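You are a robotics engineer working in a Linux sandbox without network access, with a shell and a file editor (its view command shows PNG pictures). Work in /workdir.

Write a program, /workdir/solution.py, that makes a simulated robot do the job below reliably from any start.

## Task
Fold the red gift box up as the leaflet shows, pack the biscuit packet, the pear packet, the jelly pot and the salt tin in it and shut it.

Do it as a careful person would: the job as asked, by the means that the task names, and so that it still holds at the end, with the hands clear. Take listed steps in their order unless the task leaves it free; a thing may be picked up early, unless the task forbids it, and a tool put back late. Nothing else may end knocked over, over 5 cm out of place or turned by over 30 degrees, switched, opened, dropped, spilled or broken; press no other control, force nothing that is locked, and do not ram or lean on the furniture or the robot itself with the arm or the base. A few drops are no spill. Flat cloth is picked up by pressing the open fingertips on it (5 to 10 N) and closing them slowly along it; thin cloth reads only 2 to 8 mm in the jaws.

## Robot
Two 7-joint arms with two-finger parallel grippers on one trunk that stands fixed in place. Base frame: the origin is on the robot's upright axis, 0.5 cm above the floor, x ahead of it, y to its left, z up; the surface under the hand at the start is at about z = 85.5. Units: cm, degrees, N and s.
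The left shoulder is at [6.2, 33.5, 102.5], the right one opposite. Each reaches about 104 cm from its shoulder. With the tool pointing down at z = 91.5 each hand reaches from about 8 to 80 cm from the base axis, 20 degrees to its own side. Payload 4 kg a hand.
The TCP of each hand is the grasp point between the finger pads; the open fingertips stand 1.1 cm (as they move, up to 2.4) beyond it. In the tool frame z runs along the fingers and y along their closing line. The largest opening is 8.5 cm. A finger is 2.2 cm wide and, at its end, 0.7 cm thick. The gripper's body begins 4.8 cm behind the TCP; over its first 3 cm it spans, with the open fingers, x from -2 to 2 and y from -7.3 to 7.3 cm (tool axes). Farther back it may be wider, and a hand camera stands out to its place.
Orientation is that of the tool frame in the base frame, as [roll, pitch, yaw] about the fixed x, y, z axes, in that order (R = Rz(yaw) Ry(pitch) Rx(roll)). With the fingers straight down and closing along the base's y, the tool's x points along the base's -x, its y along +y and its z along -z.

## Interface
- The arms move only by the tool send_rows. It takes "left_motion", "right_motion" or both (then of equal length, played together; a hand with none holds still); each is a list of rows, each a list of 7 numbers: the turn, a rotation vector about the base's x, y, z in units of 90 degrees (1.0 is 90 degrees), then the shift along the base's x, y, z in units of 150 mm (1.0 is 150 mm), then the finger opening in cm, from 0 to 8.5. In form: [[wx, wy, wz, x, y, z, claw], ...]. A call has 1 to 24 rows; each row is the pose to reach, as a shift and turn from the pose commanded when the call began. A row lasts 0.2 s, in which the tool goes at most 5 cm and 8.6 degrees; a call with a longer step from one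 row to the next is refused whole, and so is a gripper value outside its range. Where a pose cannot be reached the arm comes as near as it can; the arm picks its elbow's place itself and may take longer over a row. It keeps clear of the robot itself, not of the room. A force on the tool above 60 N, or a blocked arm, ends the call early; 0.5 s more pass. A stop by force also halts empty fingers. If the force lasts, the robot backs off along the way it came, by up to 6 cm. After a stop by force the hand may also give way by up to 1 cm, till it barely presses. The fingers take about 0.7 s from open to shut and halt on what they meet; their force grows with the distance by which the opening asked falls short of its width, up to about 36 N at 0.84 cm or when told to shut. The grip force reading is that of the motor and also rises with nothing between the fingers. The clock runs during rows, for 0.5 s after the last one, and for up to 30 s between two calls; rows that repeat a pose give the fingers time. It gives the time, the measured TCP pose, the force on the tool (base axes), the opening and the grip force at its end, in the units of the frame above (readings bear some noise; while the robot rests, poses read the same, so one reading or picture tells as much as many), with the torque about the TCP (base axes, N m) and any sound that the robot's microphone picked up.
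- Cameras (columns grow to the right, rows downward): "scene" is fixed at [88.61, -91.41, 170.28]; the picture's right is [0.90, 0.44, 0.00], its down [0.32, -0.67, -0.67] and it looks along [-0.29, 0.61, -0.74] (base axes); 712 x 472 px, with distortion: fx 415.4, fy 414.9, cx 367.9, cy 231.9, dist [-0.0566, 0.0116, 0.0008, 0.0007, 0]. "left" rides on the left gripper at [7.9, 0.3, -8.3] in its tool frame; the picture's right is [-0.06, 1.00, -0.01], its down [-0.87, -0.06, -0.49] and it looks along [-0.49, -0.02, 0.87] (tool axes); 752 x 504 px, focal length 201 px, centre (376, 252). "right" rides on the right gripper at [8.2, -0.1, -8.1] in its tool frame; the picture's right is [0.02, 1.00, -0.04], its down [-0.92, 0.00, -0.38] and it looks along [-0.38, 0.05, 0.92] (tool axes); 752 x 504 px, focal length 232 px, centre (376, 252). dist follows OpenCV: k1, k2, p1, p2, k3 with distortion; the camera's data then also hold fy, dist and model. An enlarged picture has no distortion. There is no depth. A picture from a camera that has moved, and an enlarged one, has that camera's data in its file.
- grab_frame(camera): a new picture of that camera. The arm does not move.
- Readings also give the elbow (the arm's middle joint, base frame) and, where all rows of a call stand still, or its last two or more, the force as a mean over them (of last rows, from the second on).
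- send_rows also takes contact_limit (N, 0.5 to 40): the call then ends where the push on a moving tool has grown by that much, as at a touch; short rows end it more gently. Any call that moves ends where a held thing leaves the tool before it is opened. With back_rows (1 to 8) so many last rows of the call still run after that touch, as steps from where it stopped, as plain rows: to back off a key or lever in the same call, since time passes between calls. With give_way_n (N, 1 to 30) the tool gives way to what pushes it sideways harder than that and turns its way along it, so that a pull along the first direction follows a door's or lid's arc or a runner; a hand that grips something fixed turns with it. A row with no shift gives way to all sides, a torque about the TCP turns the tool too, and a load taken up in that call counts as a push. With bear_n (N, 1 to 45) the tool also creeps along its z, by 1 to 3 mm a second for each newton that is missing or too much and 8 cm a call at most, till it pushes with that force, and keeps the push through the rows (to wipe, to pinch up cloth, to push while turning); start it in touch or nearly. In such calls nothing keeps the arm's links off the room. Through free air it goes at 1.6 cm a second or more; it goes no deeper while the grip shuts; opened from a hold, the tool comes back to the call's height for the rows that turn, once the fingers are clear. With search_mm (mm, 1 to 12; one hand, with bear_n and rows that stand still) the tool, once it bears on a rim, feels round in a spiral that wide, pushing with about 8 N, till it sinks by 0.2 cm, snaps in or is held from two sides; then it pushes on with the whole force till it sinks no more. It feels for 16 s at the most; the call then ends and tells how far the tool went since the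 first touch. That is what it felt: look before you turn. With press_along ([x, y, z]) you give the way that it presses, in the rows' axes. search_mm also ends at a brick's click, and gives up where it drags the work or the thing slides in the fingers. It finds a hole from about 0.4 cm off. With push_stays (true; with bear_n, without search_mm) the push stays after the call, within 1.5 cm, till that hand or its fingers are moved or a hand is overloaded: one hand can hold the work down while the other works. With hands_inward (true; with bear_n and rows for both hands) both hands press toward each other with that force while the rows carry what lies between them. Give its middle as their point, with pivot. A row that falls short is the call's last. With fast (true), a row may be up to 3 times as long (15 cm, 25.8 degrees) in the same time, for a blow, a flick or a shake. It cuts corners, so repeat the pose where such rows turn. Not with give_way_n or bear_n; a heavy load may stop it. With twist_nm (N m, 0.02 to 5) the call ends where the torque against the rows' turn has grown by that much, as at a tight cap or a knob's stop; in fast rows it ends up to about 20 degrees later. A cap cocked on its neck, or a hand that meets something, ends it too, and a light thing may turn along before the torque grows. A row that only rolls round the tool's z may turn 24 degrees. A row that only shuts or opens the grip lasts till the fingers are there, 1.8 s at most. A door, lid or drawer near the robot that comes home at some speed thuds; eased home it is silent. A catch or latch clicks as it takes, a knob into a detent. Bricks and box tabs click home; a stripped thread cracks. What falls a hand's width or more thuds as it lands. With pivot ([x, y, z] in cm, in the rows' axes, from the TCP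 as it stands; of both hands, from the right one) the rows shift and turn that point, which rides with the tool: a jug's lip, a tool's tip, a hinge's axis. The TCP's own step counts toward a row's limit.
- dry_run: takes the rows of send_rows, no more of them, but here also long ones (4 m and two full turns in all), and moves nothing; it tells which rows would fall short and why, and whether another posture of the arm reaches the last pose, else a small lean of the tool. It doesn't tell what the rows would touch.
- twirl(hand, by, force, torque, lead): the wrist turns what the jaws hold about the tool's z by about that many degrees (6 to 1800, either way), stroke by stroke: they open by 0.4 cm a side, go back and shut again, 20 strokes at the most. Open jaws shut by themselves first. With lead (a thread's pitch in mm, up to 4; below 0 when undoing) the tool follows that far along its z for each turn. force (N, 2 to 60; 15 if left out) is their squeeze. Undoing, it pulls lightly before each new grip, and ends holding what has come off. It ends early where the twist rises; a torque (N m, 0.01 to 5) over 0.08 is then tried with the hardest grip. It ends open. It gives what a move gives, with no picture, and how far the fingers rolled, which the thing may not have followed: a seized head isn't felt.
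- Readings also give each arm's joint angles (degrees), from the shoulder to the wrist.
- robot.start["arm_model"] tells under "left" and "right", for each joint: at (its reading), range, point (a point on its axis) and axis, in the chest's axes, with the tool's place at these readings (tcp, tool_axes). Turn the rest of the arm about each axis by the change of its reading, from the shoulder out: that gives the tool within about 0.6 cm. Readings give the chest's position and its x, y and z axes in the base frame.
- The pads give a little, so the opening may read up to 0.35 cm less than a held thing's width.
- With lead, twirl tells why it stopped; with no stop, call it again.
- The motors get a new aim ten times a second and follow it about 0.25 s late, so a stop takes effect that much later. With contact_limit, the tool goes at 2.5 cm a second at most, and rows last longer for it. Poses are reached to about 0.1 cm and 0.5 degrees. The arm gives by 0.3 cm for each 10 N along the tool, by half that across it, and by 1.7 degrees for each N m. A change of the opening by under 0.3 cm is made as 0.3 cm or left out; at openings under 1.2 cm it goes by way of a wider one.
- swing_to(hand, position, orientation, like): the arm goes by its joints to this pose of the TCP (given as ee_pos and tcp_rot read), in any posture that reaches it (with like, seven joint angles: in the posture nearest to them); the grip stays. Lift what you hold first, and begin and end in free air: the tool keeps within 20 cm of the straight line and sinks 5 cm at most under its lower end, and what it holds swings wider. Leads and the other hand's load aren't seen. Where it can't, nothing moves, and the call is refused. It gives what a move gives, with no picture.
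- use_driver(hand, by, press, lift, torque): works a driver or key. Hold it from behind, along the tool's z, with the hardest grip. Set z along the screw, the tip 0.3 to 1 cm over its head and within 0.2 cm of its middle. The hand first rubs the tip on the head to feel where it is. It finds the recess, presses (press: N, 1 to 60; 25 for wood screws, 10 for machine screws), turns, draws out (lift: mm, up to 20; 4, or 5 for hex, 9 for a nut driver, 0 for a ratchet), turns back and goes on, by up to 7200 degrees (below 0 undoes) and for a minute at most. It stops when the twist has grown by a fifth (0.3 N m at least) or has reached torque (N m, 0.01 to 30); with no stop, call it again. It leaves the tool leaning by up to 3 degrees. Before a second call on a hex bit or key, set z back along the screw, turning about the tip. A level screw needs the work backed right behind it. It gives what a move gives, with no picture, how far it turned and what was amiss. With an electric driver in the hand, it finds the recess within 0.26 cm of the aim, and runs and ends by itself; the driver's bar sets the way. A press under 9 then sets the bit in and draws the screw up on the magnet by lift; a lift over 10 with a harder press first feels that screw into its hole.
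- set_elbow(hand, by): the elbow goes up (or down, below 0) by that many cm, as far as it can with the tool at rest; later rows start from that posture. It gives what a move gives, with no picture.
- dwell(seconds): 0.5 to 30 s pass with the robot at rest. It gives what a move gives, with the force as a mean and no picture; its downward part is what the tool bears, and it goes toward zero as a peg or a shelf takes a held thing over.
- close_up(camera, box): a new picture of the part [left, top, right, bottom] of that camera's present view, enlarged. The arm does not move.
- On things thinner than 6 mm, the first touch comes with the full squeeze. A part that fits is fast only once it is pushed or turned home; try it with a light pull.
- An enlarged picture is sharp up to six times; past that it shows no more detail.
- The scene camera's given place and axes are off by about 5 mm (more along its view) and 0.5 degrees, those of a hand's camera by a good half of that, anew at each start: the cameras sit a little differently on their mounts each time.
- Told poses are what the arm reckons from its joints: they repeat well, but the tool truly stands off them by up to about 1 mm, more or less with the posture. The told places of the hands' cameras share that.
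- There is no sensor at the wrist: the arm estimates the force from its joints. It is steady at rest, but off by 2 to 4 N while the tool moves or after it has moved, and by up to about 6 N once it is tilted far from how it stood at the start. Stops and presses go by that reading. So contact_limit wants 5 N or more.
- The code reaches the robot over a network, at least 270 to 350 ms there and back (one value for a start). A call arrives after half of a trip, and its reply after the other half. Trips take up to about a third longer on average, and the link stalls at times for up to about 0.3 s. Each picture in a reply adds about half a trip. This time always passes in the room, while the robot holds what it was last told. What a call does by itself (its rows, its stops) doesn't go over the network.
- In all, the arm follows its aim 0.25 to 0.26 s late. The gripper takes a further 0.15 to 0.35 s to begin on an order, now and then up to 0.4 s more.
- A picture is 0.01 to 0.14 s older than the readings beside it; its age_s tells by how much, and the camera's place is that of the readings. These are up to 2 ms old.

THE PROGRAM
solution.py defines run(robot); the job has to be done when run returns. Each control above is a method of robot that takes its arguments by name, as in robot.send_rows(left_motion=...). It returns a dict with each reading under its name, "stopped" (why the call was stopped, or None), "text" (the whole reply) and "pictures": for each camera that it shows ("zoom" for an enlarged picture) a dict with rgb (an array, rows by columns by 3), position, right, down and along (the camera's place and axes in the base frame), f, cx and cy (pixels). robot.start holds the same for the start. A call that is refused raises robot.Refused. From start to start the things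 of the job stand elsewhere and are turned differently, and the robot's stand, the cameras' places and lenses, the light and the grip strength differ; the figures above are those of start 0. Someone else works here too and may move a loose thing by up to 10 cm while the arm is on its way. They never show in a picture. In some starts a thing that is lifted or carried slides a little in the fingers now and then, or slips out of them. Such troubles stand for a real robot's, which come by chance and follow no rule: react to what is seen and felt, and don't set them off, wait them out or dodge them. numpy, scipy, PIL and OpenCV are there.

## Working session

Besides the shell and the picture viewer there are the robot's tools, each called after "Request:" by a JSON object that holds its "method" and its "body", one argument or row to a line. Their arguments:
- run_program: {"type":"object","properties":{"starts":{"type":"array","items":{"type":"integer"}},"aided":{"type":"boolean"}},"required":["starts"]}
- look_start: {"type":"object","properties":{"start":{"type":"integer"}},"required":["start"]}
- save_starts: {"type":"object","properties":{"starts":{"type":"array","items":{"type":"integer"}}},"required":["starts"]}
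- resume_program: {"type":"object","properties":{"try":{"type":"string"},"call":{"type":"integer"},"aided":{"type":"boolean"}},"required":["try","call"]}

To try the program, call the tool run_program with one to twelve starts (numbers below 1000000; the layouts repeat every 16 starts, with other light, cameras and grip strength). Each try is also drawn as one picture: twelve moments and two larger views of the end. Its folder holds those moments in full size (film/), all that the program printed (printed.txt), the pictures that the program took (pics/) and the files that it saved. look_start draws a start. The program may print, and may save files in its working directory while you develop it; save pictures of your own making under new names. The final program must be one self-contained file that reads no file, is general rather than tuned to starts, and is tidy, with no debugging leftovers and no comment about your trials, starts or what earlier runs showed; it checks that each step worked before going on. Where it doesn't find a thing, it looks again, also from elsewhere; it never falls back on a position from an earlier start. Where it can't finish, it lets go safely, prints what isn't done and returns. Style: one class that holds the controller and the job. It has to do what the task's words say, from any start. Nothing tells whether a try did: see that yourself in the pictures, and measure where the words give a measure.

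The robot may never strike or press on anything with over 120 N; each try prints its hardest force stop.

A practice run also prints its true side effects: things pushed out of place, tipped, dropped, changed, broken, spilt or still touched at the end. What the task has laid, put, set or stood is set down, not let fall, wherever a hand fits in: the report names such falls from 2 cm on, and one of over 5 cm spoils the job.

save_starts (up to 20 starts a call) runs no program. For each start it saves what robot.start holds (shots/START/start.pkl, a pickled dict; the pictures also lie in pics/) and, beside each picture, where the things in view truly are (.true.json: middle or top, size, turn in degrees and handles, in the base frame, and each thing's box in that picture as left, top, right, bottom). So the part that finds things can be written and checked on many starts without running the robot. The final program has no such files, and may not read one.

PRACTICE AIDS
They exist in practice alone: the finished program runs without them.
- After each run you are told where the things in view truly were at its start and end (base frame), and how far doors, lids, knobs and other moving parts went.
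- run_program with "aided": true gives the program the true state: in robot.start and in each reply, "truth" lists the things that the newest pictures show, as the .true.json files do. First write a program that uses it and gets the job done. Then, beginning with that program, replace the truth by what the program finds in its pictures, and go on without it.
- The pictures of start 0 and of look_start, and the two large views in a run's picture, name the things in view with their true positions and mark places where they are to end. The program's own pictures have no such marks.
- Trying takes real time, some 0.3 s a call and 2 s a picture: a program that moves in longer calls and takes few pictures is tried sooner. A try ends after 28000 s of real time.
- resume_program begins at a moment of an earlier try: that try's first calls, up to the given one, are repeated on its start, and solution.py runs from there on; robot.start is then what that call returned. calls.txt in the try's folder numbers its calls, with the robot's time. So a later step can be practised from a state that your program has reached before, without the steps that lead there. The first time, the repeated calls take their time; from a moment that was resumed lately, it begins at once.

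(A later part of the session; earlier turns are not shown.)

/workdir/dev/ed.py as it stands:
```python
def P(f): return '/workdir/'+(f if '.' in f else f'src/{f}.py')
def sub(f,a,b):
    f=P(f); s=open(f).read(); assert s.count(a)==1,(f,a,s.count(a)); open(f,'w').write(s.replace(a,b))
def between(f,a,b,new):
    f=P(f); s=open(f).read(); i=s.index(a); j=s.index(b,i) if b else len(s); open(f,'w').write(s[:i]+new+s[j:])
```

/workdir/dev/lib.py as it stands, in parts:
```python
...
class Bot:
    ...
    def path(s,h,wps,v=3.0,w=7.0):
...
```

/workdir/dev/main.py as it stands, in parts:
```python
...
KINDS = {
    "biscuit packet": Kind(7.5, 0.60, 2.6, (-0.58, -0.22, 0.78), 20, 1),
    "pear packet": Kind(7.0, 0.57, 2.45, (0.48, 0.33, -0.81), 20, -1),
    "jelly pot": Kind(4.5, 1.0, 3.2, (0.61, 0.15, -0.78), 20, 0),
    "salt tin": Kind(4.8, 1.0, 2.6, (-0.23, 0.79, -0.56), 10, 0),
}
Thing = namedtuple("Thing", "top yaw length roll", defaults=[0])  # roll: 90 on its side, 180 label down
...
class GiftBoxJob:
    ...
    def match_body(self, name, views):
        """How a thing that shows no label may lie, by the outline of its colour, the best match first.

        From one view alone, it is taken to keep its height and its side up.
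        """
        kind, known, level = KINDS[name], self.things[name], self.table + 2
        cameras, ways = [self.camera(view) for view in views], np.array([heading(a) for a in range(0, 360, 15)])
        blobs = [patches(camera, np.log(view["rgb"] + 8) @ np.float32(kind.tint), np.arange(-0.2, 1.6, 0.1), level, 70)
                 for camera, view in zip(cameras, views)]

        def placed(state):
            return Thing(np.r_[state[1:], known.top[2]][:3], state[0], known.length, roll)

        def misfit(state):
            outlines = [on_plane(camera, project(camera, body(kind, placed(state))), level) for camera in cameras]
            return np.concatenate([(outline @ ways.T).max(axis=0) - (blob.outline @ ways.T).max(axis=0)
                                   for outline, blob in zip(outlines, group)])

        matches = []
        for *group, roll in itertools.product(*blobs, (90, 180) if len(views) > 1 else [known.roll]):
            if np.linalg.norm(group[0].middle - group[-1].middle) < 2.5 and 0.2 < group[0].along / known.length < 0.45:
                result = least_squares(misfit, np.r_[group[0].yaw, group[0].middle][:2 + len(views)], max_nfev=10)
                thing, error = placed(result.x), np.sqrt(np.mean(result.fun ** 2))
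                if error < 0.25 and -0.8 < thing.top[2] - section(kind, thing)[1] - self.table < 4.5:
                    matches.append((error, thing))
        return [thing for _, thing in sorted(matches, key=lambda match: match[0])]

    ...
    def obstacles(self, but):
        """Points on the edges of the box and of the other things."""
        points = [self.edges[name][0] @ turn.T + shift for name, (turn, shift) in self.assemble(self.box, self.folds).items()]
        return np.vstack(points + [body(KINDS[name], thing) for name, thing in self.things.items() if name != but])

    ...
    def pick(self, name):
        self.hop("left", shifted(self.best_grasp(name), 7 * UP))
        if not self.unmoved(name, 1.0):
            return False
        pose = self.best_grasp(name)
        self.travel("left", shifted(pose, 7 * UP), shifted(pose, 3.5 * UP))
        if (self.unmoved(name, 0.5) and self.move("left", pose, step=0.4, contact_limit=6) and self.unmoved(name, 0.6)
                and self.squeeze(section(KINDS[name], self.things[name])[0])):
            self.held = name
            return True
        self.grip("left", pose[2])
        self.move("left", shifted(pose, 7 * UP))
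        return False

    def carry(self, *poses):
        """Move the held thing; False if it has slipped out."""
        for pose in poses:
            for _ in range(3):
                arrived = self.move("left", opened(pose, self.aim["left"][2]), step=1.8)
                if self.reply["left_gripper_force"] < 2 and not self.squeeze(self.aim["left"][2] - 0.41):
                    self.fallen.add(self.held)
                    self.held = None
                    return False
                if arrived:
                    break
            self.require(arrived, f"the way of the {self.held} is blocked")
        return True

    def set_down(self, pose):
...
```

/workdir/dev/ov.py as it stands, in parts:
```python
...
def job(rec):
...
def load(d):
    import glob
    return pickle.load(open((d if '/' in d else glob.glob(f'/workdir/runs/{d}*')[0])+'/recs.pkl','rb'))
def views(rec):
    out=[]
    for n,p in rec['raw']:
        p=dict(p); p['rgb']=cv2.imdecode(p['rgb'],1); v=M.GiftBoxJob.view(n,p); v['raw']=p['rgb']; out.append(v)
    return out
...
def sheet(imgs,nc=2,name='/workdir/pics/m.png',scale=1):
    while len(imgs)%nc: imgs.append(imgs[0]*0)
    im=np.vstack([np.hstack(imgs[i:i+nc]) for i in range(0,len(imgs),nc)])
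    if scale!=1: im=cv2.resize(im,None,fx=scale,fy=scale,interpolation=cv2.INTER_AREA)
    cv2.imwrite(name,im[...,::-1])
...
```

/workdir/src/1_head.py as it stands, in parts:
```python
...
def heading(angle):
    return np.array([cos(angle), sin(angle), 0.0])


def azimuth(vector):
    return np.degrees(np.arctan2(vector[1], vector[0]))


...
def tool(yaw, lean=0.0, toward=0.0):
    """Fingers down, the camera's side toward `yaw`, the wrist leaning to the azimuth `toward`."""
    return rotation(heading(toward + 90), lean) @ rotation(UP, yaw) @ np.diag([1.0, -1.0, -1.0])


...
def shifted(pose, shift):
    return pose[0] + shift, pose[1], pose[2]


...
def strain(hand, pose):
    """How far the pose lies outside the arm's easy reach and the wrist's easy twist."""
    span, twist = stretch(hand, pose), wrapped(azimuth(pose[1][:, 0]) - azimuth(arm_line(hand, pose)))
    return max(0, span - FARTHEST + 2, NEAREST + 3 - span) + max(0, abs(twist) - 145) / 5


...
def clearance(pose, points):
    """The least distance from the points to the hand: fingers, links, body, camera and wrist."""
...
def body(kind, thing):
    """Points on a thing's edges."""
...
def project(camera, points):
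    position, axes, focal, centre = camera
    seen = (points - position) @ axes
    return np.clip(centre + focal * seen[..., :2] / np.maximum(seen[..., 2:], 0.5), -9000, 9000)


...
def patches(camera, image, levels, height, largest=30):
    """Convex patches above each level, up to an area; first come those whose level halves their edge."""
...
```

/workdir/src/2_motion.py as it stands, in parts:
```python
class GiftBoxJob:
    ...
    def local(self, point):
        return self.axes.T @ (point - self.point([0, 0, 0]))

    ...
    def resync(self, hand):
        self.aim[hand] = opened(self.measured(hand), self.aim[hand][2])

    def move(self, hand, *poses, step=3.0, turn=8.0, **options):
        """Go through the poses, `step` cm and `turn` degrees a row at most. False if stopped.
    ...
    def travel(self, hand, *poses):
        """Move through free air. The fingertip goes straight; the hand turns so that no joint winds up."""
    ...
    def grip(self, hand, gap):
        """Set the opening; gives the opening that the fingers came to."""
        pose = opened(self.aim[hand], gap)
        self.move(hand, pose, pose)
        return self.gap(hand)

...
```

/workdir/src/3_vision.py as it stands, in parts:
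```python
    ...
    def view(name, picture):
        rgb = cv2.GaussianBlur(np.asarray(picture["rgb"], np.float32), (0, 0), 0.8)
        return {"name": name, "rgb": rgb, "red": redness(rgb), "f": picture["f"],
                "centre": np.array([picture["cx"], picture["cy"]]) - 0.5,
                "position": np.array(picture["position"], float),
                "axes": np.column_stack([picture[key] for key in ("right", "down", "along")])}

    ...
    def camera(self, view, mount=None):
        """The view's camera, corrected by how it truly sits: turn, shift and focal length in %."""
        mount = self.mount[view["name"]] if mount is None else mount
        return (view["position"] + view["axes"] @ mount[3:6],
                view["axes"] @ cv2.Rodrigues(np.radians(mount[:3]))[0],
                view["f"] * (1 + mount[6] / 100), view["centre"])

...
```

```bash
cd /workdir; cat src/6_shut.py src/9_tail.py; cat dev/dbg.py; cat res; cat dev/g8.py
```

```text
    # Shutting the lid

    def lid_place(self, lid, radius=LID, tuck=0.0, tuck_radius=0.0, off=0.1):
        """A place on the outer face of the lid or its flap; the lid's angle counts from upright."""
        return LID_HINGE + rotation(-V, lid) @ [0, 0, radius] + rotation(-V, lid + tuck) @ [off, 0, tuck_radius]

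    def lower_lid(self):
        """Push the lid over from behind, so that it comes to rest half shut."""
        def at(place):
            return relaxed("right", self.at(place, tool(0, 20, -120), corner=(-PAD, 0)))

        self.travel("right", at([-2, -10, 24]), at([14, 0, 24]))
        self.move("right", at([14, 0, 14.5]))
        self.move("right", *[at(self.lid_place(a, 10)) for a in range(-22, 84, 15)], step=0.5, contact_limit=10)
        self.wait()
        self.move("right", *[at(self.lid_place(a, 10)) for a in (65, 50, 35, 20)], at([6, 0, 19]), step=1.0)
        self.folds["lid"] = 51.0

    def lid_tool(self):
        """The left tool's axes for work on the lid, in the box frame."""
        return self.axes.T @ relaxed("left", self.at([-3, 0, 16], tool(0, 20, 120)))[1]

    def tuck_in(self, deeper):
        """One right finger backs the box while a left one curls the flap in behind the front wall."""
        def at(lid, tuck, radius=3.0, off=0.1 - deeper):
            return self.at(self.lid_place(lid, LID, tuck, radius, off), self.lid_tool(), corner=(PAD, 0))

        stops = [self.at([u, 0, z], tool(0, 20, -90)) for u, z in ((8.7, 14), (8.7, 3), (7.5, 3))]
        self.travel("right", stops[0])
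        self.move("right", *stops, step=1.5)
        self.travel("left", at(50, 62, off=5))
        self.move("left", *[at(*angles) for angles in ((50, 62), (54, 70), (58, 80), (59, 95), (60, 109), (66, 109),
                                                       (71, 109), (72, 100), (72, 90))], step=0.5)
        self.move("left", at(72, 90, 3, 1.5), at(72, 90, -6, 1.5), step=1.5)
        self.move("right", *stops[1::-1], step=2.0)
        self.folds.update(lid=76.0, tuck=95.0)

    def press_lid(self):
        def at(lid):
            return self.at(self.lid_place(lid, 11), self.lid_tool(), corner=(-PAD, 0))

        self.travel("left", at(50))
        self.move("left", *[at(a) for a in (70, 78, 84, 88, 90, 92)], step=0.5, contact_limit=14)
        home = self.measured("left")[0][2] < at(88)[0][2]
        self.wait()
        self.move("left", at(50), step=1.5)
        if home:
            self.folds.update(lid=92.0, tuck=88.0)
        return home

    def lid_angle(self):
        self.park("right")
        self.park("left")
        self.look("left right", "lid")
        return self.folds["lid"]

    def shut(self):
        self.lid_angle()
        for deeper in (0, 0.3, 0.6, 0.3):
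            if self.folds["lid"] < 40:
                self.lower_lid()
                if self.lid_angle() < 40:
                    continue
            self.tuck_in(deeper)
            if self.lid_angle() > 64 and self.press_lid() and self.lid_angle() > 83:
                self.look("left right", "left wing", "right wing")
                return self.require(min(self.folds["left wing"], self.folds["right wing"]) > 45, "a wing of the lid sticks out")
        self.require(False, "the lid doesn't stay shut")

    # The job

    def give_up(self):
        """Set down what is held and take both hands off."""
        with contextlib.suppress(self.robot.Refused):
            if self.held:
                self.set_down(shifted(self.aim["left"], (self.table - fingertip(self.aim["left"])[2]) * UP))
            for hand in SIDE:
                self.let_go(hand, max(2.5, self.aim[hand][2]))

    def run(self):
        steps = {"find the box": self.survey, "fold its walls": self.fold_walls, "crease its lid": self.crease_lid,
                 "make room for packing": self.make_room,
                 **{f"pack the {name}": functools.partial(self.pack, name) for name in KINDS},
                 "shut the box": self.shut}
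        try:
            for what, step in steps.items():
                step()
                self.done.append(what)
        except (RuntimeError, self.robot.Refused) as trouble:
            self.give_up()
            print(f"Stopped: {trouble}. Not done: {', '.join(what for what in steps if what not in self.done)}.")
        else:
            print("The box is folded, packed and shut.")


def run(robot):
    GiftBoxJob(robot).run()

# ---- practice harness ----
import pickle, sys, traceback
SH={'front wall':'front','back wall':'back','lid':'lid','tuck flap':'tuck'}
for _s in ('left','right'):
    SH.update({f'{_s} front ear':f'{_s} front ear',f'{_s} back ear':f'{_s} back ear',f'{_s} outer wall':f'{_s} wall',f'{_s} wall top':f'{_s} rim',f'{_s} inner wall':f'{_s} lining',f'{_s} lid wing':f'{_s} wing'})
AB={'front':'FW','back':'BW','lid':'LID','tuck':'TF'}
for _s in ('left','right'):
    AB.update({f'{_s} {k}':_s[0].upper()+v for k,v in (('front ear','FE'),('back ear','BE'),('wall','O'),('rim','T'),('lining','I'),('wing','W'))})
class Spy:
    def __init__(s,robot,job): s.r=robot; s.j=job; s.start=robot.start; s.Refused=robot.Refused; s.n=0
    def __getattr__(s,k):
        def f(**kw):
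            if s.n>720: raise KeyError('too many calls')
            r=getattr(s.r,k)(**kw); s.n+=1; s.j.spy(k,kw,r); return r
        return f
class Dbg(GiftBoxJob):
    TRUTH=False; SCENE=True
    def __init__(s,robot):
        s.lf=open('log.txt','w',buffering=1); s.tf={}; s.tb=None; s.ti={}; s.recs=[]; s.shown={}; s.raw=[]
        super().__init__(Spy(robot,s)); s.absorb(robot.start)
    def log(s,*a): print(*a,file=s.lf)
    def absorb(s,r):
        s.fresh={SH.get(t['name'][13:],t['name']) for t in r.get('truth',[])}
        for t in r.get('truth',[]):
            if t['name']=='red gift box': s.tb=np.array([*t['centre'][:2],wrapped(t['yaw']+90),t['centre'][2],t['tilt']])
            elif t['name'][13:] in SH: s.tf[SH[t['name'][13:]]]=t['now']
            elif t['name'] in ('biscuit packet','pear packet','jelly pot','salt tin'): s.ti[t['name']]=t
    def spy(s,k,kw,r):
        s.absorb(r)
        st=[f.name for f in traceback.extract_stack() if f.name not in ('f','spy','run','<module>','<lambda>','<listcomp>','move','fold_until','snap','go','fold_walls','fold_side','crease_lid','_run_code','_run_module_as_main','fn','<genexpr>','pack','shut')][-2:]
        o=f"{s.robot.n} {'/'.join(st)}"
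        for h in SIDE:
            if (f'{h}_motion' in kw or kw.get('hand')==h) and s.box is not None:
                old,s.reply=s.reply,r
                o+=f" {h[0]}{s.local(fingertip(s.measured(h))).round(1).tolist()} F{s.force(h).round().astype(int).tolist()} g{s.gap(h)}"+(f"/{r[h+'_gripper_force']}" if s.gap(h)>1 and r[h+'_gripper_force']>1 else '')+f" D{stretch(h,s.measured(h)):.0f} J{np.round(r[h+'_joint angles']).astype(int).tolist()}"
                s.reply=old
        for n,a in s.tf.items():
            if abs(a-s.shown.get(n,0))>1.5: o+=f' {AB[n]}={a:.0f}'; s.shown[n]=a
        if s.tb is not None and s.box is not None:
            d=np.r_[s.local(np.r_[s.tb[:2],0])[:2],s.tb[2]-s.box[2]]
            if max(abs(d)/[0.2,0.2,1.2])>1 or s.tb[4]>1: o+=f' box{d.round(1).tolist()}t{s.tb[4]:.0f}'
        for n,t in s.ti.items():
            c=np.r_[t['centre'],t['tilt']/10,t['yaw']/15]
            if n in s.shown and s.box is not None and np.abs(c-s.shown[n]).max()>0.15: o+=f" {n[:4]}{s.local(c[:3]).round(1).tolist()}y{wrapped(2*(t['yaw']-s.box[2]))/2:.0f}t{t['tilt']}"; s.shown[n]=c
            s.shown.setdefault(n,c)
        if r.get('stopped'): o+=f" !STOP {r['stopped'][:70]}"
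        for l in r['text'].split('\n'):
            if k in('send_rows','dwell') and not l.startswith(('left_','right_','clock','chest')) and 'joints allow' not in l and 'stopped' not in l: o+=' !'+(l if len(l)<130 else l[:25]+'..'+l[-100:])
        s.log(o.replace(', ',','))
        if r.get('pictures') and k=='grab_frame':
            p=dict(r['pictures'][kw['camera']]); p['rgb']=cv2.imencode('.png',np.asarray(p['rgb'],np.uint8))[1]; s.raw.append((kw['camera'],p))
    def state(s): return pickle.loads(pickle.dumps({'things':{k:tuple(v) for k,v in s.things.items()},**{k:getattr(s,k) for k in ('aim','unloaded','clicks','mount','table','box','blank','folds','done','held','locked','glimpses','lane_end','fallen')}}))
    def rec(s,kind,state,**kw):
        s.recs.append(dict(kind=kind,n=s.robot.n,state=state,raw=s.raw,tb=s.tb,tf=dict(s.tf),fresh=set(s.fresh),ti=dict(s.ti),**kw)); s.raw=[]
    def err(s):
        return None if s.tb is None else np.r_[s.local(np.r_[s.tb[:2],0])[:2],s.tb[2]-s.box[2]].round(2).tolist()
    def survey(s):
        super().survey(); s.rec('survey',s.state())
        s.log('SURVEY',s.box.round(1),s.err(),'dz',None if s.tb is None else round(s.table-s.tb[3]+0.1,2),{k:v.round(2).tolist() for k,v in s.mount.items() if k!='scene'})
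    def locate(s,views,doubtful):
        st=s.state(); ok=super().locate(views,doubtful); s.rec('locate',st,doubtful=doubtful,after=s.state())
        fresh=s.fresh
        if s.SCENE and s.tb is not None: s.robot.grab_frame(camera='scene'); s.raw=[]; s.fresh|=fresh
        s.log('LOOK',s.err(),'moved',(s.box-st['box']).round(1).tolist(),[(AB[n],round(s.folds[n]),s.tf.get(n) if n in s.fresh else None) for n in doubtful])
        if s.TRUTH and s.tb is not None:
            if max(abs(np.array(s.err()))/[0.2,0.2,1.2])>1: s.box=s.tb[:3].copy()
            s.folds.update({n:s.tf[n] for n in doubtful if n in s.tf})
        if not ok: s.log('LookError')
        return ok
    def terr(s,n,t):
        q=s.ti.get(n)
        return f"{n[:4]}{s.local(t.top).round(1).tolist()}" if not q else f"{n[:4]}{(t.top-np.r_[q['centre'][:2],q['foot_top_z'][1]]).round(2).tolist()}L{t.length-q['size'][0]:.2f}"+(f"y{wrapped(2*(t.yaw-q['yaw']))/2:.0f}" if KINDS[n].slim<1 else '')+(f"R{t.roll}/{q['tilt']}" if t.roll or q['tilt']>5 else '')
    def sight_things(s,*a):
        r=super().sight_things(*a); s.rec('sight',s.state()); s.log('SIGHT',*[s.terr(n,s.things[n]) for n in r]); return r
    def glance(s,n):
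        r=super().glance(n); s.rec('unmoved',s.state(),name=n); s.log('GLANCE',r and round(r,1),s.terr(n,s.things[n])); return r
    def back_stands(s):
        st=s.state(); r=super().back_stands(); s.rec('back',st); s.log('STANDS',r,s.tf.get('back')); return r
    def fit(s,views,loose,cameras=()):
        r=super().fit(views,loose,cameras)
        if cameras: s.log('FIT',[int(x) for x in r])
        return r
    def give_up(s):
        s.log(traceback.format_exc()); s.rec('fail',s.state()); super().give_up()
    def go(s,fn):
        try: fn()
        except Exception as e: s.log(traceback.format_exc()); print('FAILED',repr(e))
        s.rec('end',s.state()); pickle.dump(s.recs,open('recs.pkl','wb'))
def run(robot):
    j=Dbg(robot); j.go(j.run)
#!/usr/bin/env python3
# usage: ./res RUNDIR N 'code using j'   -> builds solution.py that resumes with the state recorded at call N
import sys,pickle,base64,subprocess
sys.path.insert(0,'/workdir/dev')
import ov
recs=ov.load(sys.argv[1]); n=int(sys.argv[2])
r=[r for r in recs if r['n']==n]
if not r: sys.exit(str([(r['n'],r['kind']) for r in recs if abs(r['n']-n)<25]))
r=r[-1]; st=dict(r.get('after',r['state'])); st['things']={k:tuple(v) for k,v in st['things'].items()}
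body='\n'.join('        '+l for l in sys.argv[3].split('\n'))
open('/workdir/dev/_res.py','w').write(f'''
def run(robot):
    import base64
    j=Dbg(robot); j.robot.n={n}
    for k,v in pickle.loads(base64.b64decode({base64.b64encode(pickle.dumps(st))!r})).items(): setattr(j,k,v)
    j.things={{k:Thing(*v) for k,v in j.things.items()}}
    def fn():
{body}
    j.go(fn)
''')
subprocess.run(['/workdir/build','dev/_res.py'])
from ov import *
import time
d,name,lo=sys.argv[1],[k for k in M.KINDS if k.startswith(sys.argv[2])][0],int(sys.argv[3])
for r in load(d):
    if r['kind'] in('sight',) and r['n']>=lo and name in r['state']['things']:
        j=job(r); t=time.time(); m=j.match_body(name,views(r)[-2:]); q=r['ti'][name]; T=np.r_[q['centre'][:2],q['foot_top_z'][1]]
        far=[x for x in m if np.linalg.norm(x.top-T)>2.5]
        print(r['n'],len(m),[((x.top-T).round(2).tolist(),round(M.wrapped(2*(x.yaw-q['yaw']))/2),x.roll) for x in m[:2]],'far',[((x.top-T).round(0).tolist(),x.roll) for x in far[:1]],round(time.time()-t,1))
```

```bash
cd /workdir; cat dev/ov.py | head -60; cd dev; OMP_NUM_THREADS=1 python3 g8.py 060_start74 pear 310
```

```text
import sys,pickle,types
sys.path.insert(0,'/workdir/dev')
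import main as M, numpy as np, cv2
def job(rec):
    j=M.GiftBoxJob.__new__(M.GiftBoxJob)
    j.edges={n:M.edge_points(p[3]) for n,p in M.PANELS.items()}
    for k,v in pickle.loads(pickle.dumps(rec['state'])).items(): setattr(j,k,v)
    if not hasattr(j,'locked'):
        j.locked={'floor'}
        for h in ('left','right'):
            if j.folds[h+' lining']>80: j.locked|={'front','back'}|{f'{h} {k}' for k in ('wall','rim','lining','front ear','back ear')}; j.folds.update(front=89.,back=88.5)
    j.things={k:M.Thing(*v) for k,v in j.things.items()}
    return j
def load(d):
    import glob
    return pickle.load(open((d if '/' in d else glob.glob(f'/workdir/runs/{d}*')[0])+'/recs.pkl','rb'))
def views(rec):
    out=[]
    for n,p in rec['raw']:
        p=dict(p); p['rgb']=cv2.imdecode(p['rgb'],1); v=M.GiftBoxJob.view(n,p); v['raw']=p['rgb']; out.append(v)
    return out
def draw(j,v,box,folds,col,img=None):
    img=v['raw'].copy() if img is None else img
    cam=j.camera(v)
    for n,(t,s) in j.assemble(box,folds).items():
        pts=j.edges[n][0]@t.T+s
        ok=(pts-cam[0])@cam[1][:,2]>1
        for p in M.project(cam,pts[ok]): cv2.circle(img,tuple(int(x) for x in p),1,col,-1)
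    return img
def sheet(imgs,nc=2,name='/workdir/pics/m.png',scale=1):
    while len(imgs)%nc: imgs.append(imgs[0]*0)
    im=np.vstack([np.hstack(imgs[i:i+nc]) for i in range(0,len(imgs),nc)])
    if scale!=1: im=cv2.resize(im,None,fx=scale,fy=scale,interpolation=cv2.INTER_AREA)
    cv2.imwrite(name,im[...,::-1])
if __name__=='__main__':
    imgs=[]
    for a in sys.argv[1:]:
        if not a.isdigit(): recs=load(a); continue
        r=next(r for r in recs if r['n']==int(a)); j=job(r); vs=views(r)
        tf={**j.folds,**r['tf']}
        if r['kind']=='locate': j.locate(vs,r['doubtful'])
        for v in vs:
            im=draw(j,v,j.box,j.folds,(0,255,255))
            cv2.putText(im,a,(5,20),0,0.7,(255,255,0),2); imgs.append(im)
    sheet(imgs)
318 2 [([0.04, -0.47, -0.68], -2, 180), ([0.05, -0.14, 0.57], -3, 90)] far [] 0.1
322 2 [([0.05, -0.49, -0.66], -2, 180), ([0.08, -0.14, 0.63], -3, 90)] far [] 0.4
326 2 [([0.03, -0.46, -0.65], -2, 180), ([0.04, -0.16, 0.5], -3, 90)] far [] 0.1
330 0 [] far [] 0.1
334 2 [([0.19, -0.5, -0.52], -2, 180), ([0.0, -0.2, 0.56], -1, 90)] far [] 0.4
338 2 [([0.03, -0.45, -0.61], -2, 180), ([0.04, -0.16, 0.54], -3, 90)] far [] 0.1
344 1 [([-0.02, -0.62, -0.59], -2, 180)] far [] 0.1
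348 1 [([0.06, -0.27, 0.39], -3, 90)] far [] 0.4
352 1 [([0.03, -0.37, -0.34], -6, 180)] far [] 0.9
356 0 [] far [] 0.1
360 0 [] far [] 0.1
364 0 [] far [] 0.1
368 1 [([-0.02, -0.69, -0.42], -3, 180)] far [] 0.1
372 0 [] far [] 0.2
376 0 [] far [] 0.1
```

```bash
cd /workdir/dev; cat > g9.py <<'E'
from ov import *
d,name=sys.argv[1],[k for k in M.KINDS if k.startswith(sys.argv[2])][0]
imgs=[]
for r in load(d):
    if r['kind'] in('sight','unmoved') and str(r['n']) in sys.argv[3:]:
        j=job(r); q=r['ti'][name]; T=np.r_[q['centre'][:2],q['foot_top_z'][1]]; k=M.KINDS[name]
        print(q['size'],q['foot_top_z'],q['tilt'],j.table,j.things[name].length)
        for v in views(r)[-2:]:
            cam=j.camera(v); c=M.project(cam,T).astype(int); x0,y0=np.clip(c-[60,60],0,[752-120,504-120])
            im=cv2.resize(v['raw'][y0:y0+120,x0:x0+120],None,fx=3,fy=3,interpolation=cv2.INTER_CUBIC)
            t=np.log(v['rgb']+8)@np.float32(k.tint)
            tt=cv2.resize(np.uint8(np.clip((t[y0:y0+120,x0:x0+120]+0.2)/1.8*255,0,255)),None,fx=3,fy=3); tt=cv2.applyColorMap(tt,cv2.COLORMAP_JET)[...,::-1].copy()
            for p in M.project(cam,M.body(k,M.Thing(T,q['yaw'],q['size'][0],round(q['tilt']/90)*90))): cv2.circle(tt,tuple(int(a) for a in (p-[x0,y0]+.5)*3),1,(255,255,255),-1)
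            imgs+=[im,tt]
sheet(imgs,4)
E
python3 g9.py 060_start74 pear 318 348
```

```text
[6.5, 3.7, 2.5] [85.9, 88.4] 180 85.87666303109674 6.481997552528615
[6.5, 3.7, 2.5] [85.9, 88.4] 180 85.87666303109674 6.481997552528615
```

View /workdir/pics/m.png

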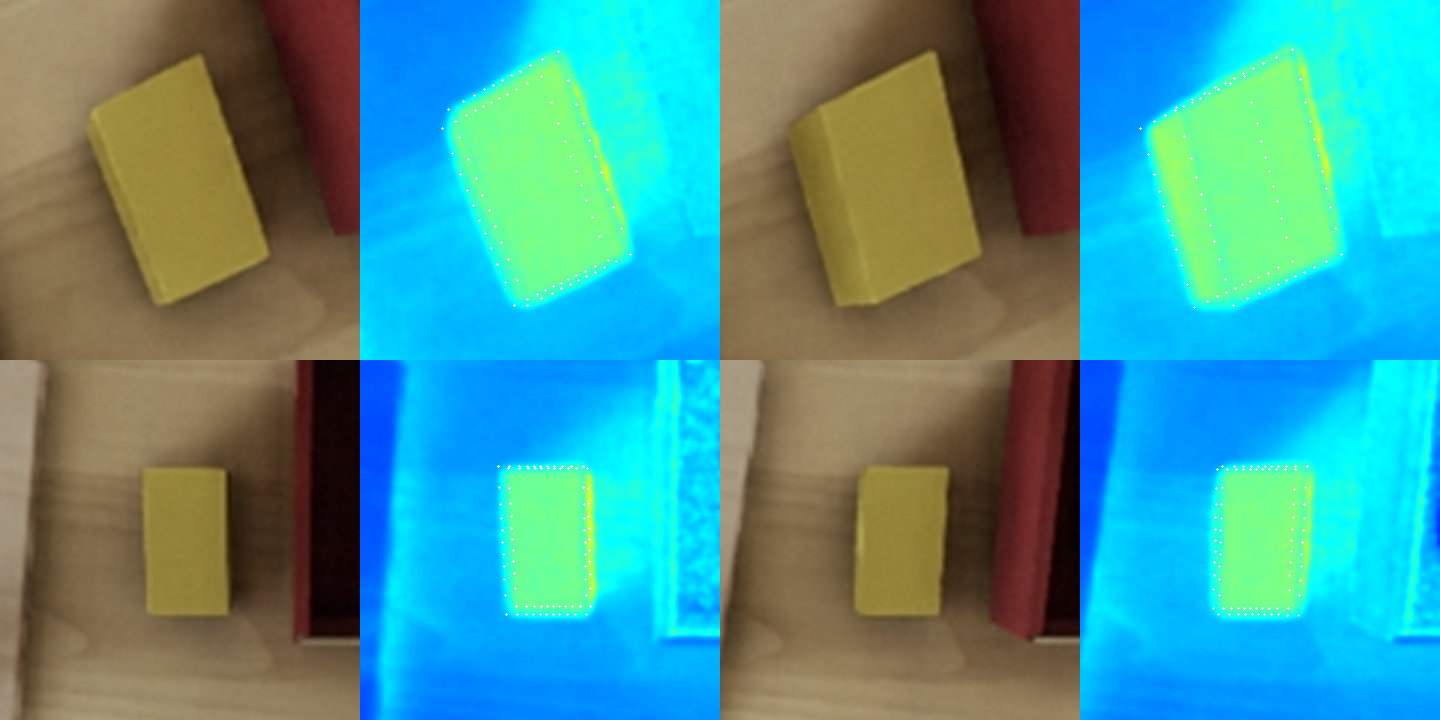

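```bash
cd /workdir; python3 - <<'E'
import sys; sys.path.insert(0,'dev')
from ed import *
sub('5_pack','''patches(camera, np.log(view["rgb"] + 8) @ np.float32(kind.tint), np.arange(-0.2, 1.6, 0.1), level, 70)''','''patches(camera, view["rgb"] @ np.float32(kind.tint), range(-12, 120, 4), level, 70)''')
E
./build; cd dev; OMP_NUM_THREADS=1 python3 g8.py 060_start74 pear 310
```

```text
318 111 [([-0.04, 0.0, 0.11], -1, 180), ([-0.04, -0.05, 0.0], -1, 180)] far [] 2.7
322 84 [([-0.06, -0.04, -0.01], -1, 180), ([-0.06, -0.09, -0.11], -1, 180)] far [] 3.9
326 86 [([-0.04, -0.06, -0.04], -1, 180), ([-0.04, -0.11, -0.13], -1, 180)] far [] 2.0
330 23 [([-0.0, -0.36, -0.35], -1, 180), ([-0.02, -0.28, -0.26], -1, 180)] far [] 3.1
334 69 [([-0.01, -0.1, -0.13], -1, 180), ([-0.05, -0.04, -0.01], -1, 180)] far [] 3.6
338 105 [([-0.05, 0.0, 0.12], -1, 180), ([-0.05, -0.05, 0.03], -1, 180)] far [] 2.3
344 36 [([-0.1, -0.24, -0.2], -1, 180), ([-0.07, -0.11, -0.05], 1, 180)] far [] 3.5
348 49 [([-0.03, -0.0, 0.1], -1, 180), ([-0.03, -0.0, -0.06], -1, 180)] far [] 2.8
352 4 [([-0.01, 0.05, 0.91], 0, 90), ([-0.04, 0.17, 0.61], -1, 90)] far [] 7.3
356 46 [([-0.16, 0.1, 0.4], -1, 180), ([-0.04, -0.02, -0.03], -1, 180)] far [] 2.8
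360 41 [([-0.01, 0.04, 0.28], -2, 180), ([-0.09, -0.04, -0.03], -1, 180)] far [] 2.4
364 0 [] far [] 2.5
368 20 [([-0.11, -0.16, -0.09], -1, 180), ([-0.15, -0.29, -0.22], -1, 180)] far [] 3.2
372 0 [] far [] 3.2
376 0 [] far [] 2.0
```

```bash
cd /workdir; python3 - <<'E'
import sys; sys.path.insert(0,'dev')
from ed import *
sub('5_pack','''        blobs = [patches(camera, view["rgb"] @ np.float32(kind.tint), range(-12, 120, 4), level, 70)
                 for camera, view in zip(cameras, views)]
''','''        blobs = [[blob for blob in patches(camera, view["rgb"] @ np.float32(kind.tint), range(-12, 120, 4), level, 70)
                  if blob.bias < 7 and 0.2 < blob.along / known.length < 0.45] for camera, view in zip(cameras, views)]
''')
sub('5_pack','''< 2.5 and 0.2 < group[0].along / known.length < 0.45:''','''< 2.5:''')
E
./build; cd dev; OMP_NUM_THREADS=1 python3 g8.py 060_start74 pear 310; cd ..; timeout 500 python3 dev/chk.py 2>&1 | grep -v "The box is" | tail -40
```

```text
318 32 [([-0.04, -0.09, -0.09], -1, 180), ([-0.04, -0.13, -0.17], -1, 180)] far [] 1.3
322 53 [([-0.06, -0.04, -0.01], -1, 180), ([-0.06, -0.09, -0.11], -1, 180)] far [] 2.7
326 32 [([-0.04, -0.15, -0.2], -1, 180), ([-0.04, -0.18, -0.27], -1, 180)] far [] 0.8
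330 15 [([-0.0, -0.36, -0.35], -1, 180), ([0.02, -0.43, -0.45], -1, 180)] far [] 1.9
334 49 [([-0.01, -0.1, -0.13], -1, 180), ([0.03, -0.16, -0.24], -1, 180)] far [] 1.9
338 33 [([-0.05, -0.19, -0.26], -1, 180), ([-0.05, -0.22, -0.32], -1, 180)] far [] 0.9
344 18 [([-0.12, -0.33, -0.31], -1, 180), ([-0.13, -0.41, -0.41], -1, 180)] far [] 2.1
348 46 [([-0.03, -0.0, 0.1], -1, 180), ([-0.03, -0.0, -0.06], -1, 180)] far [] 2.5
352 4 [([-0.01, 0.05, 0.91], 0, 90), ([-0.04, 0.17, 0.61], -1, 90)] far [] 5.8
356 40 [([-0.16, 0.1, 0.4], -1, 180), ([-0.04, -0.02, -0.03], -1, 180)] far [] 2.0
360 41 [([-0.01, 0.04, 0.28], -2, 180), ([-0.09, -0.04, -0.03], -1, 180)] far [] 2.2
364 0 [] far [] 2.1
368 20 [([-0.11, -0.16, -0.09], -1, 180), ([-0.15, -0.29, -0.22], -1, 180)] far [] 2.1
372 0 [] far [] 2.7
376 0 [] far [] 1.8
multiprocessing.pool.RemoteTraceback: 
"""
Traceback (most recent call last):
  File "/workdir/dev/chk.py", line 20, in check
    for k,(top,yaw,L) in j.tt.items():
          ^^^^^^^^^^^
ValueError: too many values to unpack (expected 3)
"""

The above exception was the direct cause of the following exception:

Traceback (most recent call last):
  File "/workdir/dev/chk.py", line 49, in <module>
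    for r in Pool(2).map(check,eval(sys.argv[1]) if len(sys.argv)>1 else range(16)): print(r.replace(', ',','))
             ~~~~~~~~~~~^^^^^^^^^^^^^^^^^^^^^^^^^^^^^^^^^^^^^^^^^^^^^^^^^^^^^^^^^^^
ValueError: too many values to unpack (expected 3)
```

```bash
cd /workdir; python3 - <<'E'
import sys; sys.path.insert(0,'dev')
from ed import *
sub('5_pack','''if blob.bias < 7 and 0.2''','''if 0.2''')
sub('5_pack','''range(-12, 120, 4)''','''range(-15, 120, 5)''')
E
sed -i 's/for k,(top,yaw,L) in j.tt.items/for k,(top,yaw,L,*_) in j.tt.items/' dev/chk.py
./build; cd dev; OMP_NUM_THREADS=1 python3 g8.py 060_start74 pear 310 | cut -c1-60; cd ..; timeout 500 python3 dev/chk.py 2>&1 | grep -v "The box is" | cut -c1-260 | tail -40
```

```text
318 60 [([-0.04, 0.0, 0.11], -1, 180), ([-0.05, -0.06, -0.02
322 57 [([-0.06, -0.06, -0.05], -1, 180), ([-0.06, 0.03, 0.1
326 57 [([-0.04, -0.06, -0.04], -1, 180), ([-0.04, -0.12, -0
330 13 [([0.01, -0.39, -0.41], -1, 180), ([-0.02, -0.31, -0.
334 46 [([0.0, -0.12, -0.16], -1, 180), ([-0.05, -0.04, -0.0
338 61 [([-0.05, -0.05, 0.03], -1, 180), ([-0.06, -0.11, -0.
344 27 [([-0.11, -0.26, -0.23], -1, 180), ([-0.07, -0.11, -0
348 31 [([-0.03, -0.0, 0.1], -1, 180), ([-0.04, -0.01, -0.11
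352 3 [([-0.01, 0.08, 0.82], -1, 90), ([-0.05, 0.22, 0.46], 
356 28 [([-0.16, 0.1, 0.4], -1, 180), ([-0.03, -0.03, -0.07]
360 22 [([-0.01, 0.03, 0.26], -2, 180), ([-0.11, -0.06, -0.0
364 0 [] far [] 1.5
368 16 [([-0.11, -0.16, -0.09], -1, 180), ([-0.17, -0.36, -0
372 0 [] far [] 2.3
376 0 [] far [] 1.2
0 t829 
1 t836 r:park(swing)
2 t841 r:raise_back(j6)
3 t842 r:park(swing)
4 t857 
5 t844 r:let_go(j3) r:park(j3,swing)
6 t833 
7 t848 
8 t836 
9 t830 
10 t832 
11 t845 r:let_go(j3) r:park(j3,swing)
12 t833 r:raise_back(j6,ERR=0.4)
13 t842 r:let_go(j3) r:park(swing)
14 t836 
15 t870 
```

```bash
cd /workdir; ./res 060_start74 318 '
j.fallen={"pear packet"}
j.pack("pear packet")
for name,tilt in (("jelly pot",58),("salt tin",72)):
    j.find_thing(name); j.pick(name)
    g=j.aim["left"]; up=shifted(g,8*UP); j.move("left",up)
    p=opened(j.at([-2,19,7],tool(0,KINDS[name].lean,180)),g[2]); j.move("left",p)
    j.move("left",*arc(p,p[0],-j.axes[:,1],tilt))
    j.held=None; j.grip("left",8); j.fallen.add(name); j.wait(2)
    j.move("left",shifted(opened(p,8),8*UP))
    j.pack(name)
j.shut()
'
```

```text
(no output)
```

Request:
{"method": "resume_program", "body": {
  "try": "060_start74",
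  "call": 318,
  "aided": true
}}

```text
start 74: the program ran to its end; ended at 868 s after 76 calls; force stops 0; side effects: gb pears was dropped, not set down; pear packet was let fall 8 cm into its place; picture: runs/061_start74/film.png
truly, at the start (base frame, cm): red gift box middle [49.6, -19.5, 86.0], turned -122.0 degrees; biscuit packet middle [55.8, 22.8, 88.3], turned -122.0 degrees; red gift box inside top [50.0, -19.7, 86.1], turned -122.0 degrees; pear packet middle [52.1, 14.1, 88.3], turned 145.0 degrees; jelly pot middle [46.6, 22.7, 88.7], turned 173.0 degrees; salt tin middle [44.6, 16.8, 88.4], turned 17.0 degrees; red gift box front wall middle [42.0, -14.8, 86.0], turned to 0.0 degrees (shut 90.0, open 0.0); red gift box right front ear middle [35.5, -25.5, 86.0], turned to -0.0 degrees (shut 90.0, open 0.0); red gift box left front ear middle [48.7, -4.2, 86.0], turned to -0.0 degrees (shut 90.0, open 0.0); serving board middle [49.5, 19.5, 86.5], turned -101.0 degrees; red gift box right outer wall middle [42.8, -30.5, 86.0], turned to 0.0 degrees (shut 90.0, open 0.0); red gift box left outer wall middle [56.5, -8.4, 86.0], turned to 0.0 degrees (shut 90.0, open 0.0); red gift box right wall top middle [41.2, -33.2, 86.0], turned to 0.0 degrees (shut 90.0, open 0.0); red gift box left wall top middle [58.1, -5.8, 86.0], turned to 0.0 degrees (shut 90.0, open 0.0); red gift box right inner wall middle [39.5, -35.8, 86.0], turned to 0.0 degrees (shut 90.0, open 0.0); red gift box back wall middle [57.3, -24.2, 86.0], turned to -0.0 degrees (shut 90.0, open 0.0)
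truly, at the end (base frame, cm): red gift box middle [52.7, -12.3, 86.0], turned -91.0 degrees; biscuit packet middle [53.2, -8.4, 87.3], turned 179.0 degrees; red gift box inside top [53.1, -12.4, 86.1], turned -91.0 degrees; pear packet middle [50.7, 2.9, 87.1], turned 179.0 degrees; jelly pot middle [46.6, 22.7, 88.7], turned 173.0 degrees; salt tin middle [44.6, 16.8, 88.4], turned 17.0 degrees; red gift box left wall top middle [52.9, -2.5, 91.8], turned to 89.8 degrees (shut 90.0, open 0.0); red gift box left lid wing middle [59.7, -3.5, 98.4], turned to 96.0 degrees (shut 90.0, open 0.0); red gift box left outer wall middle [52.9, -2.2, 88.9], turned to 89.6 degrees (shut 90.0, open 0.0); red gift box left inner wall middle [52.9, -2.7, 89.0], turned to 90.3 degrees (shut 90.0, open 0.0); red gift box left back ear middle [56.3, -2.6, 88.8], turned to 89.5 degrees (shut 90.0, open 0.0); red gift box right lid wing middle [59.3, -21.6, 98.4], turned to 93.1 degrees (shut 90.0, open 0.0); red gift box lid middle [61.4, -12.5, 97.2], turned to -24.4 degrees (shut 90.0, open 0.0); red gift box tuck flap middle [62.4, -12.5, 104.8], turned to 61.3 degrees (shut 90.0, open 0.0); red gift box front wall middle [46.6, -12.2, 88.9], turned to 89.4 degrees (shut 90.0, open 0.0); red gift box right wall top middle [52.5, -22.2, 91.8], turned to 90.4 degrees (shut 90.0, open 0.0)
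truly, parts that move: red gift box front wall turns from 90 (shut) to 0 (open) degrees: 0 at the start, 0 to 151.4 on the way, 89.4 at the end; red gift box right front ear turns from 90 (shut) to 0 (open) degrees: -0 at the start, -33.6 to 149.4 on the way, 89.5 at the end; red gift box left front ear turns from 90 (shut) to 0 (open) degrees: -0 at the start, -33.6 to 153 on the way, 89.5 at the end; red gift box right outer wall turns from 90 (shut) to 0 (open) degrees: 0 at the start, 0 to 90.4 on the way, 89.6 at the end; red gift box left outer wall turns from 90 (shut) to 0 (open) degrees: 0 at the start, -0.1 to 90.4 on the way, 89.6 at the end; red gift box right wall top turns from 90 (shut) to 0 (open) degrees: 0 at the start, 0 to 103.7 on the way, 90.4 at the end; red gift box left wall top turns from 90 (shut) to 0 (open) degrees: 0 at the start, 0 to 103.5 on the way, 89.8 at the end; red gift box right inner wall turns from 90 (shut) to 0 (open) degrees: 0 at the start, 0 to 106.6 on the way, 89.9 at the end
FAILED RuntimeError("the pear packet doesn't come to lie in the box")
```

```bash
cd /workdir; W=170 ./lg 061_start74 318 400 | head -70
```

```text
319 hop/travel l[-9.1,24.3,16.6] F[1,0,0] g0.0 D51 RW=93 TF=61 RT=90 RO=90 RI=90 LID=-24 RBE=90 RFE=90 LT=90 LFE=90 LW=96 LO=90 LI=90 box[-0.0,0.2,0.1]t0
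321 hop/travel l[-5.4,33.6,16.6] F[0,0,1] g0.0 D51 box[-0.0,0.2,0.1]t0
SIGHT pear[-0.04, -0.07, -0.07]L-0.02y-1R180/180 jell[-0.02, -0.08, -0.03]L0.06 salt[-0.02, -0.11, -0.03]L-0.02
323 hop/travel l[-10.7,14.8,24.6] F[1,1,0] g0.0 D59 box[-0.0,0.2,0.1]t0
325 hop/travel l[-5.2,23.1,24.6] F[0,0,0] g0.0 D59 box[-0.0,0.2,0.1]t0
SIGHT bisc[-0.07, -0.13, -0.02]L0.01y-0 pear[-0.03, 0.02, 0.2]L-0.02y-1R180/180 salt[-0.0, -0.12, 0.07]L-0.01
327 hop/travel l[-2.1,15.4,8.5] F[2,0,1] g4.35 D51 LBE=90 FW=89 BW=89 box[-0.0,0.2,0.1]t0
GLANCE 0.1 pear[0.05, -0.03, 0.2]L-0.02y-1R180/180
329 pick/travel l[-2.0,15.3,4.9] F[0,1,0] g4.35 D49 box[-0.0,0.2,0.1]t0
GLANCE 0.0 pear[0.08, -0.05, 0.2]L-0.02y-0R180/180
331 pick l[-2.0,15.2,2.2] F[1,1,0] g4.35 D48 box[-0.0,0.2,0.1]t0 !STOP stopped in row 9 (left hand): the force on the tool changed by as much
332 pick/grip l[-2.0,15.2,2.2] F[1,1,1] g4.35 D48 box[-0.0,0.2,0.1]t0
333 pick l[-2.0,15.4,8.5] F[0,0,0] g4.35 D51 box[-0.0,0.2,0.1]t0
334  l[-2.0,15.3,14.5] F[1,2,0] g4.35 D54 box[-0.0,0.2,0.1]t0
335 hop/travel l[-10.5,14.9,24.7] F[-1,-1,0] g0.0 D59 box[-0.0,0.2,0.1]t0
337 hop/travel l[-4.9,23.2,24.6] F[-1,0,0] g0.0 D59 box[-0.0,0.2,0.1]t0
SIGHT bisc[-0.07, -0.05, 0.04]L0.01y-0 pear[0.0, 0.01, 0.25]L-0.02y-1R180/180 salt[0.01, -0.13, 0.08]L-0.03
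339 hop/travel l[-2.1,15.3,8.5] F[0,-1,1] g4.35 D51 box[-0.0,0.2,0.1]t0
GLANCE 0.1 pear[0.08, -0.02, 0.25]L-0.02y-1R180/180
341 pick/travel l[-2.0,15.4,5.0] F[-1,1,-1] g4.35 D49 box[-0.0,0.2,0.1]t0
GLANCE 0.0 pear[0.08, -0.06, 0.25]L-0.02y0R180/180
343 pick l[-2.0,15.3,2.2] F[0,0,1] g4.35 D48 !STOP stopped in row 9 (left hand): the force on the tool changed by as much
344 pick/grip l[-2.0,15.3,2.2] F[0,0,1] g4.35 D48
345 pick l[-2.0,15.3,8.5] F[0,-1,-1] g4.35 D51
346  l[-2.0,15.3,14.5] F[1,0,-2] g4.35 D54
347 hop/travel l[-10.6,14.7,24.6] F[1,0,0] g0.0 D60
349 hop/travel l[-5.0,23.1,24.5] F[-2,0,0] g0.0 D60
SIGHT bisc[-0.08, -0.08, -0.01]L0.05y-0 pear[-0.05, 0.02, 0.02]L-0.02y-1R180/180 salt[-0.04, -0.09, 0.02]L0.00
351 hop/travel l[-2.2,15.3,8.2] F[0,-2,1] g4.41 D50
GLANCE 0.1 pear[0.03, -0.03, 0.02]L-0.02y-1R180/180
353 pick/travel l[-2.0,15.3,4.7] F[0,1,0] g4.41 D49
GLANCE 0.0 pear[0.01, -0.02, 0.02]L-0.02y-1R180/180
355 pick l[-2.0,15.3,2.1] F[0,0,2] g4.41 D48 !STOP stopped in row 9 (left hand): the force on the tool changed by as much
356 pick/grip l[-2.0,15.3,2.1] F[0,-1,1] g4.41 D48
357 pick l[-2.1,15.3,8.3] F[-1,1,0] g4.41 D50
358  l[-2.1,15.3,14.3] F[0,1,-1] g4.41 D54
359 hop/travel l[-10.7,14.8,24.6] F[0,0,0] g0.0 D59
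361 hop/travel l[-5.1,23.2,24.6] F[0,1,0] g0.0 D59
SIGHT bisc[-0.08, -0.12, -0.03]L0.02y-0 pear[-0.04, 0.0, 0.01]L-0.02y-1R180/180 salt[-0.03, -0.13, 0.05]L-0.05
363 hop/travel l[-2.1,15.3,8.2] F[-1,2,0] g4.41 D50
GLANCE 0.1 pear[-0.01, -0.04, 0.01]L-0.02y-1R180/180
365 pick/travel l[-2.1,15.3,4.7] F[0,0,-1] g4.41 D49
GLANCE 0.0 pear[0.03, -0.01, 0.01]L-0.02y-0R180/180
367 pick l[-2.1,15.2,2.1] F[0,0,1] g4.41 D48 !STOP stopped in row 9 (left hand): the force on the tool changed by as much
368 pick/grip l[-2.1,15.2,2.1] F[0,0,2] g4.41 D48
369 pick l[-2.1,15.3,8.3] F[1,-1,-1] g4.41 D51
370  l[-2.1,15.3,14.3] F[0,1,1] g4.41 D54
371 hop/travel l[-10.6,14.8,24.7] F[1,-1,0] g0.0 D60
373 hop/travel l[-5.0,23.2,24.7] F[0,0,0] g0.0 D60
SIGHT bisc[-0.07, -0.12, -0.0]L0.05y-0 pear[-0.02, 0.03, 0.32]L-0.02y-1R180/180 salt[-0.04, -0.09, -0.0]L-0.02
375 hop/travel l[-2.1,15.4,8.6] F[1,0,2] g4.44 D50
GLANCE 0.1 pear[0.05, -0.03, 0.32]L-0.02y-1R180/180
377 pick/travel l[-2.0,15.3,5.1] F[0,0,0] g4.44 D49
GLANCE 0.0 pear[0.1, -0.03, 0.32]L-0.02y-0R180/180
379 pick l[-2.0,15.3,2.1] F[0,0,1] g4.44 D48 !STOP stopped in row 9 (left hand): the force on the tool changed by as much
380 pick/grip l[-2.0,15.3,2.1] F[0,0,1] g4.44 D48
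381 pick l[-2.0,15.3,8.6] F[1,1,0] g4.44 D51
382  l[-2.1,15.3,14.6] F[-1,0,-1] g4.44 D54
383 hop/travel l[-10.5,14.7,24.6] F[1,-1,0] g0.0 D60
385 hop/travel l[-4.9,23.1,24.6] F[0,-1,0] g0.0 D60
SIGHT bisc[-0.09, -0.13, 0.06]L0.00y-0 pear[-0.04, -0.01, -0.02]L-0.02y-1R180/180 salt[-0.03, -0.12, 0.01]L-0.03
387 hop/travel l[-2.2,15.3,8.3] F[0,0,0] g4.35 D51
GLANCE 0.0 pear[0.0, -0.03, -0.02]L-0.02y-1R180/180
389 pick/travel l[-2.1,15.3,4.8] F[1,1,0] g4.35 D49
GLANCE 0.0 pear[0.02, -0.02, -0.02]L-0.02y-1R180/180
391 pick l[-2.1,15.2,2.2] F[0,1,1] g4.35 D48 bisc[0.4,4.0,1.4]y0t0 !STOP stopped in row 9 (left hand): the force on the tool changed by as much
392 pick/grip l[-2.1,15.2,2.1] F[1,1,1] g4.35 D48
393 pick l[-2.1,15.3,8.3] F[1,0,0] g4.35 D50
394  l[-2.1,15.4,14.3] F[1,1,0] g4.35 D53
Traceback (most recent call last):
```

```bash
cd /workdir; python3 - <<'E'
import sys; sys.path.insert(0,'dev')
from ed import *
sub('5_pack','''        self.grip("left", pose[2])
        self.move("left", shifted(pose, 7 * UP))
        return False
''','''        self.grip("left", pose[2])
        self.move("left", shifted(pose, 7 * UP))
        if name in self.fallen and clearance(pose, self.obstacles(name)) < 0.8:
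            self.drag_clear(name)
        return False

    def drag_clear(self, name):
        """With a fingertip on its top, draw a thing away from what leaves the hand no room beside it."""
        top, others = self.things[name].top, self.obstacles(name)
        away = heading(azimuth(min(top - others, key=np.linalg.norm)))
        pose = max((self.at(self.local(top), tool(yaw, 20, yaw + 180), corner=(-PAD, 0)) for yaw in (0, 40, -40, 80, -80)),
                   key=lambda pose: min(1.5, clearance(pose, others)) - strain("left", pose))
        self.travel("left", shifted(pose, 7 * UP), shifted(pose, UP))
        if not self.move("left", shifted(pose, -UP), step=0.2, contact_limit=5):
            self.move("left", shifted(self.aim["left"], 3.5 * away), step=0.3, bear_n=5, press_along=[0, 0, -1])
            self.resync("left")
        self.move("left", shifted(self.aim["left"], 6 * UP))
''')
E
./res 060_start74 318 '
j.fallen={"pear packet"}
j.pack("pear packet")
for name,tilt in (("jelly pot",58),("salt tin",72)):
    j.find_thing(name); j.pick(name)
    g=j.aim["left"]; up=shifted(g,8*UP); j.move("left",up)
    p=opened(j.at([-2,19,7],tool(0,KINDS[name].lean,180)),g[2]); j.move("left",p)
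    j.move("left",*arc(p,p[0],-j.axes[:,1],tilt))
    j.held=None; j.grip("left",8); j.fallen.add(name); j.wait(2)
    j.move("left",shifted(opened(p,8),8*UP))
    j.pack(name)
j.shut()
'
```

```text
(no output)
```

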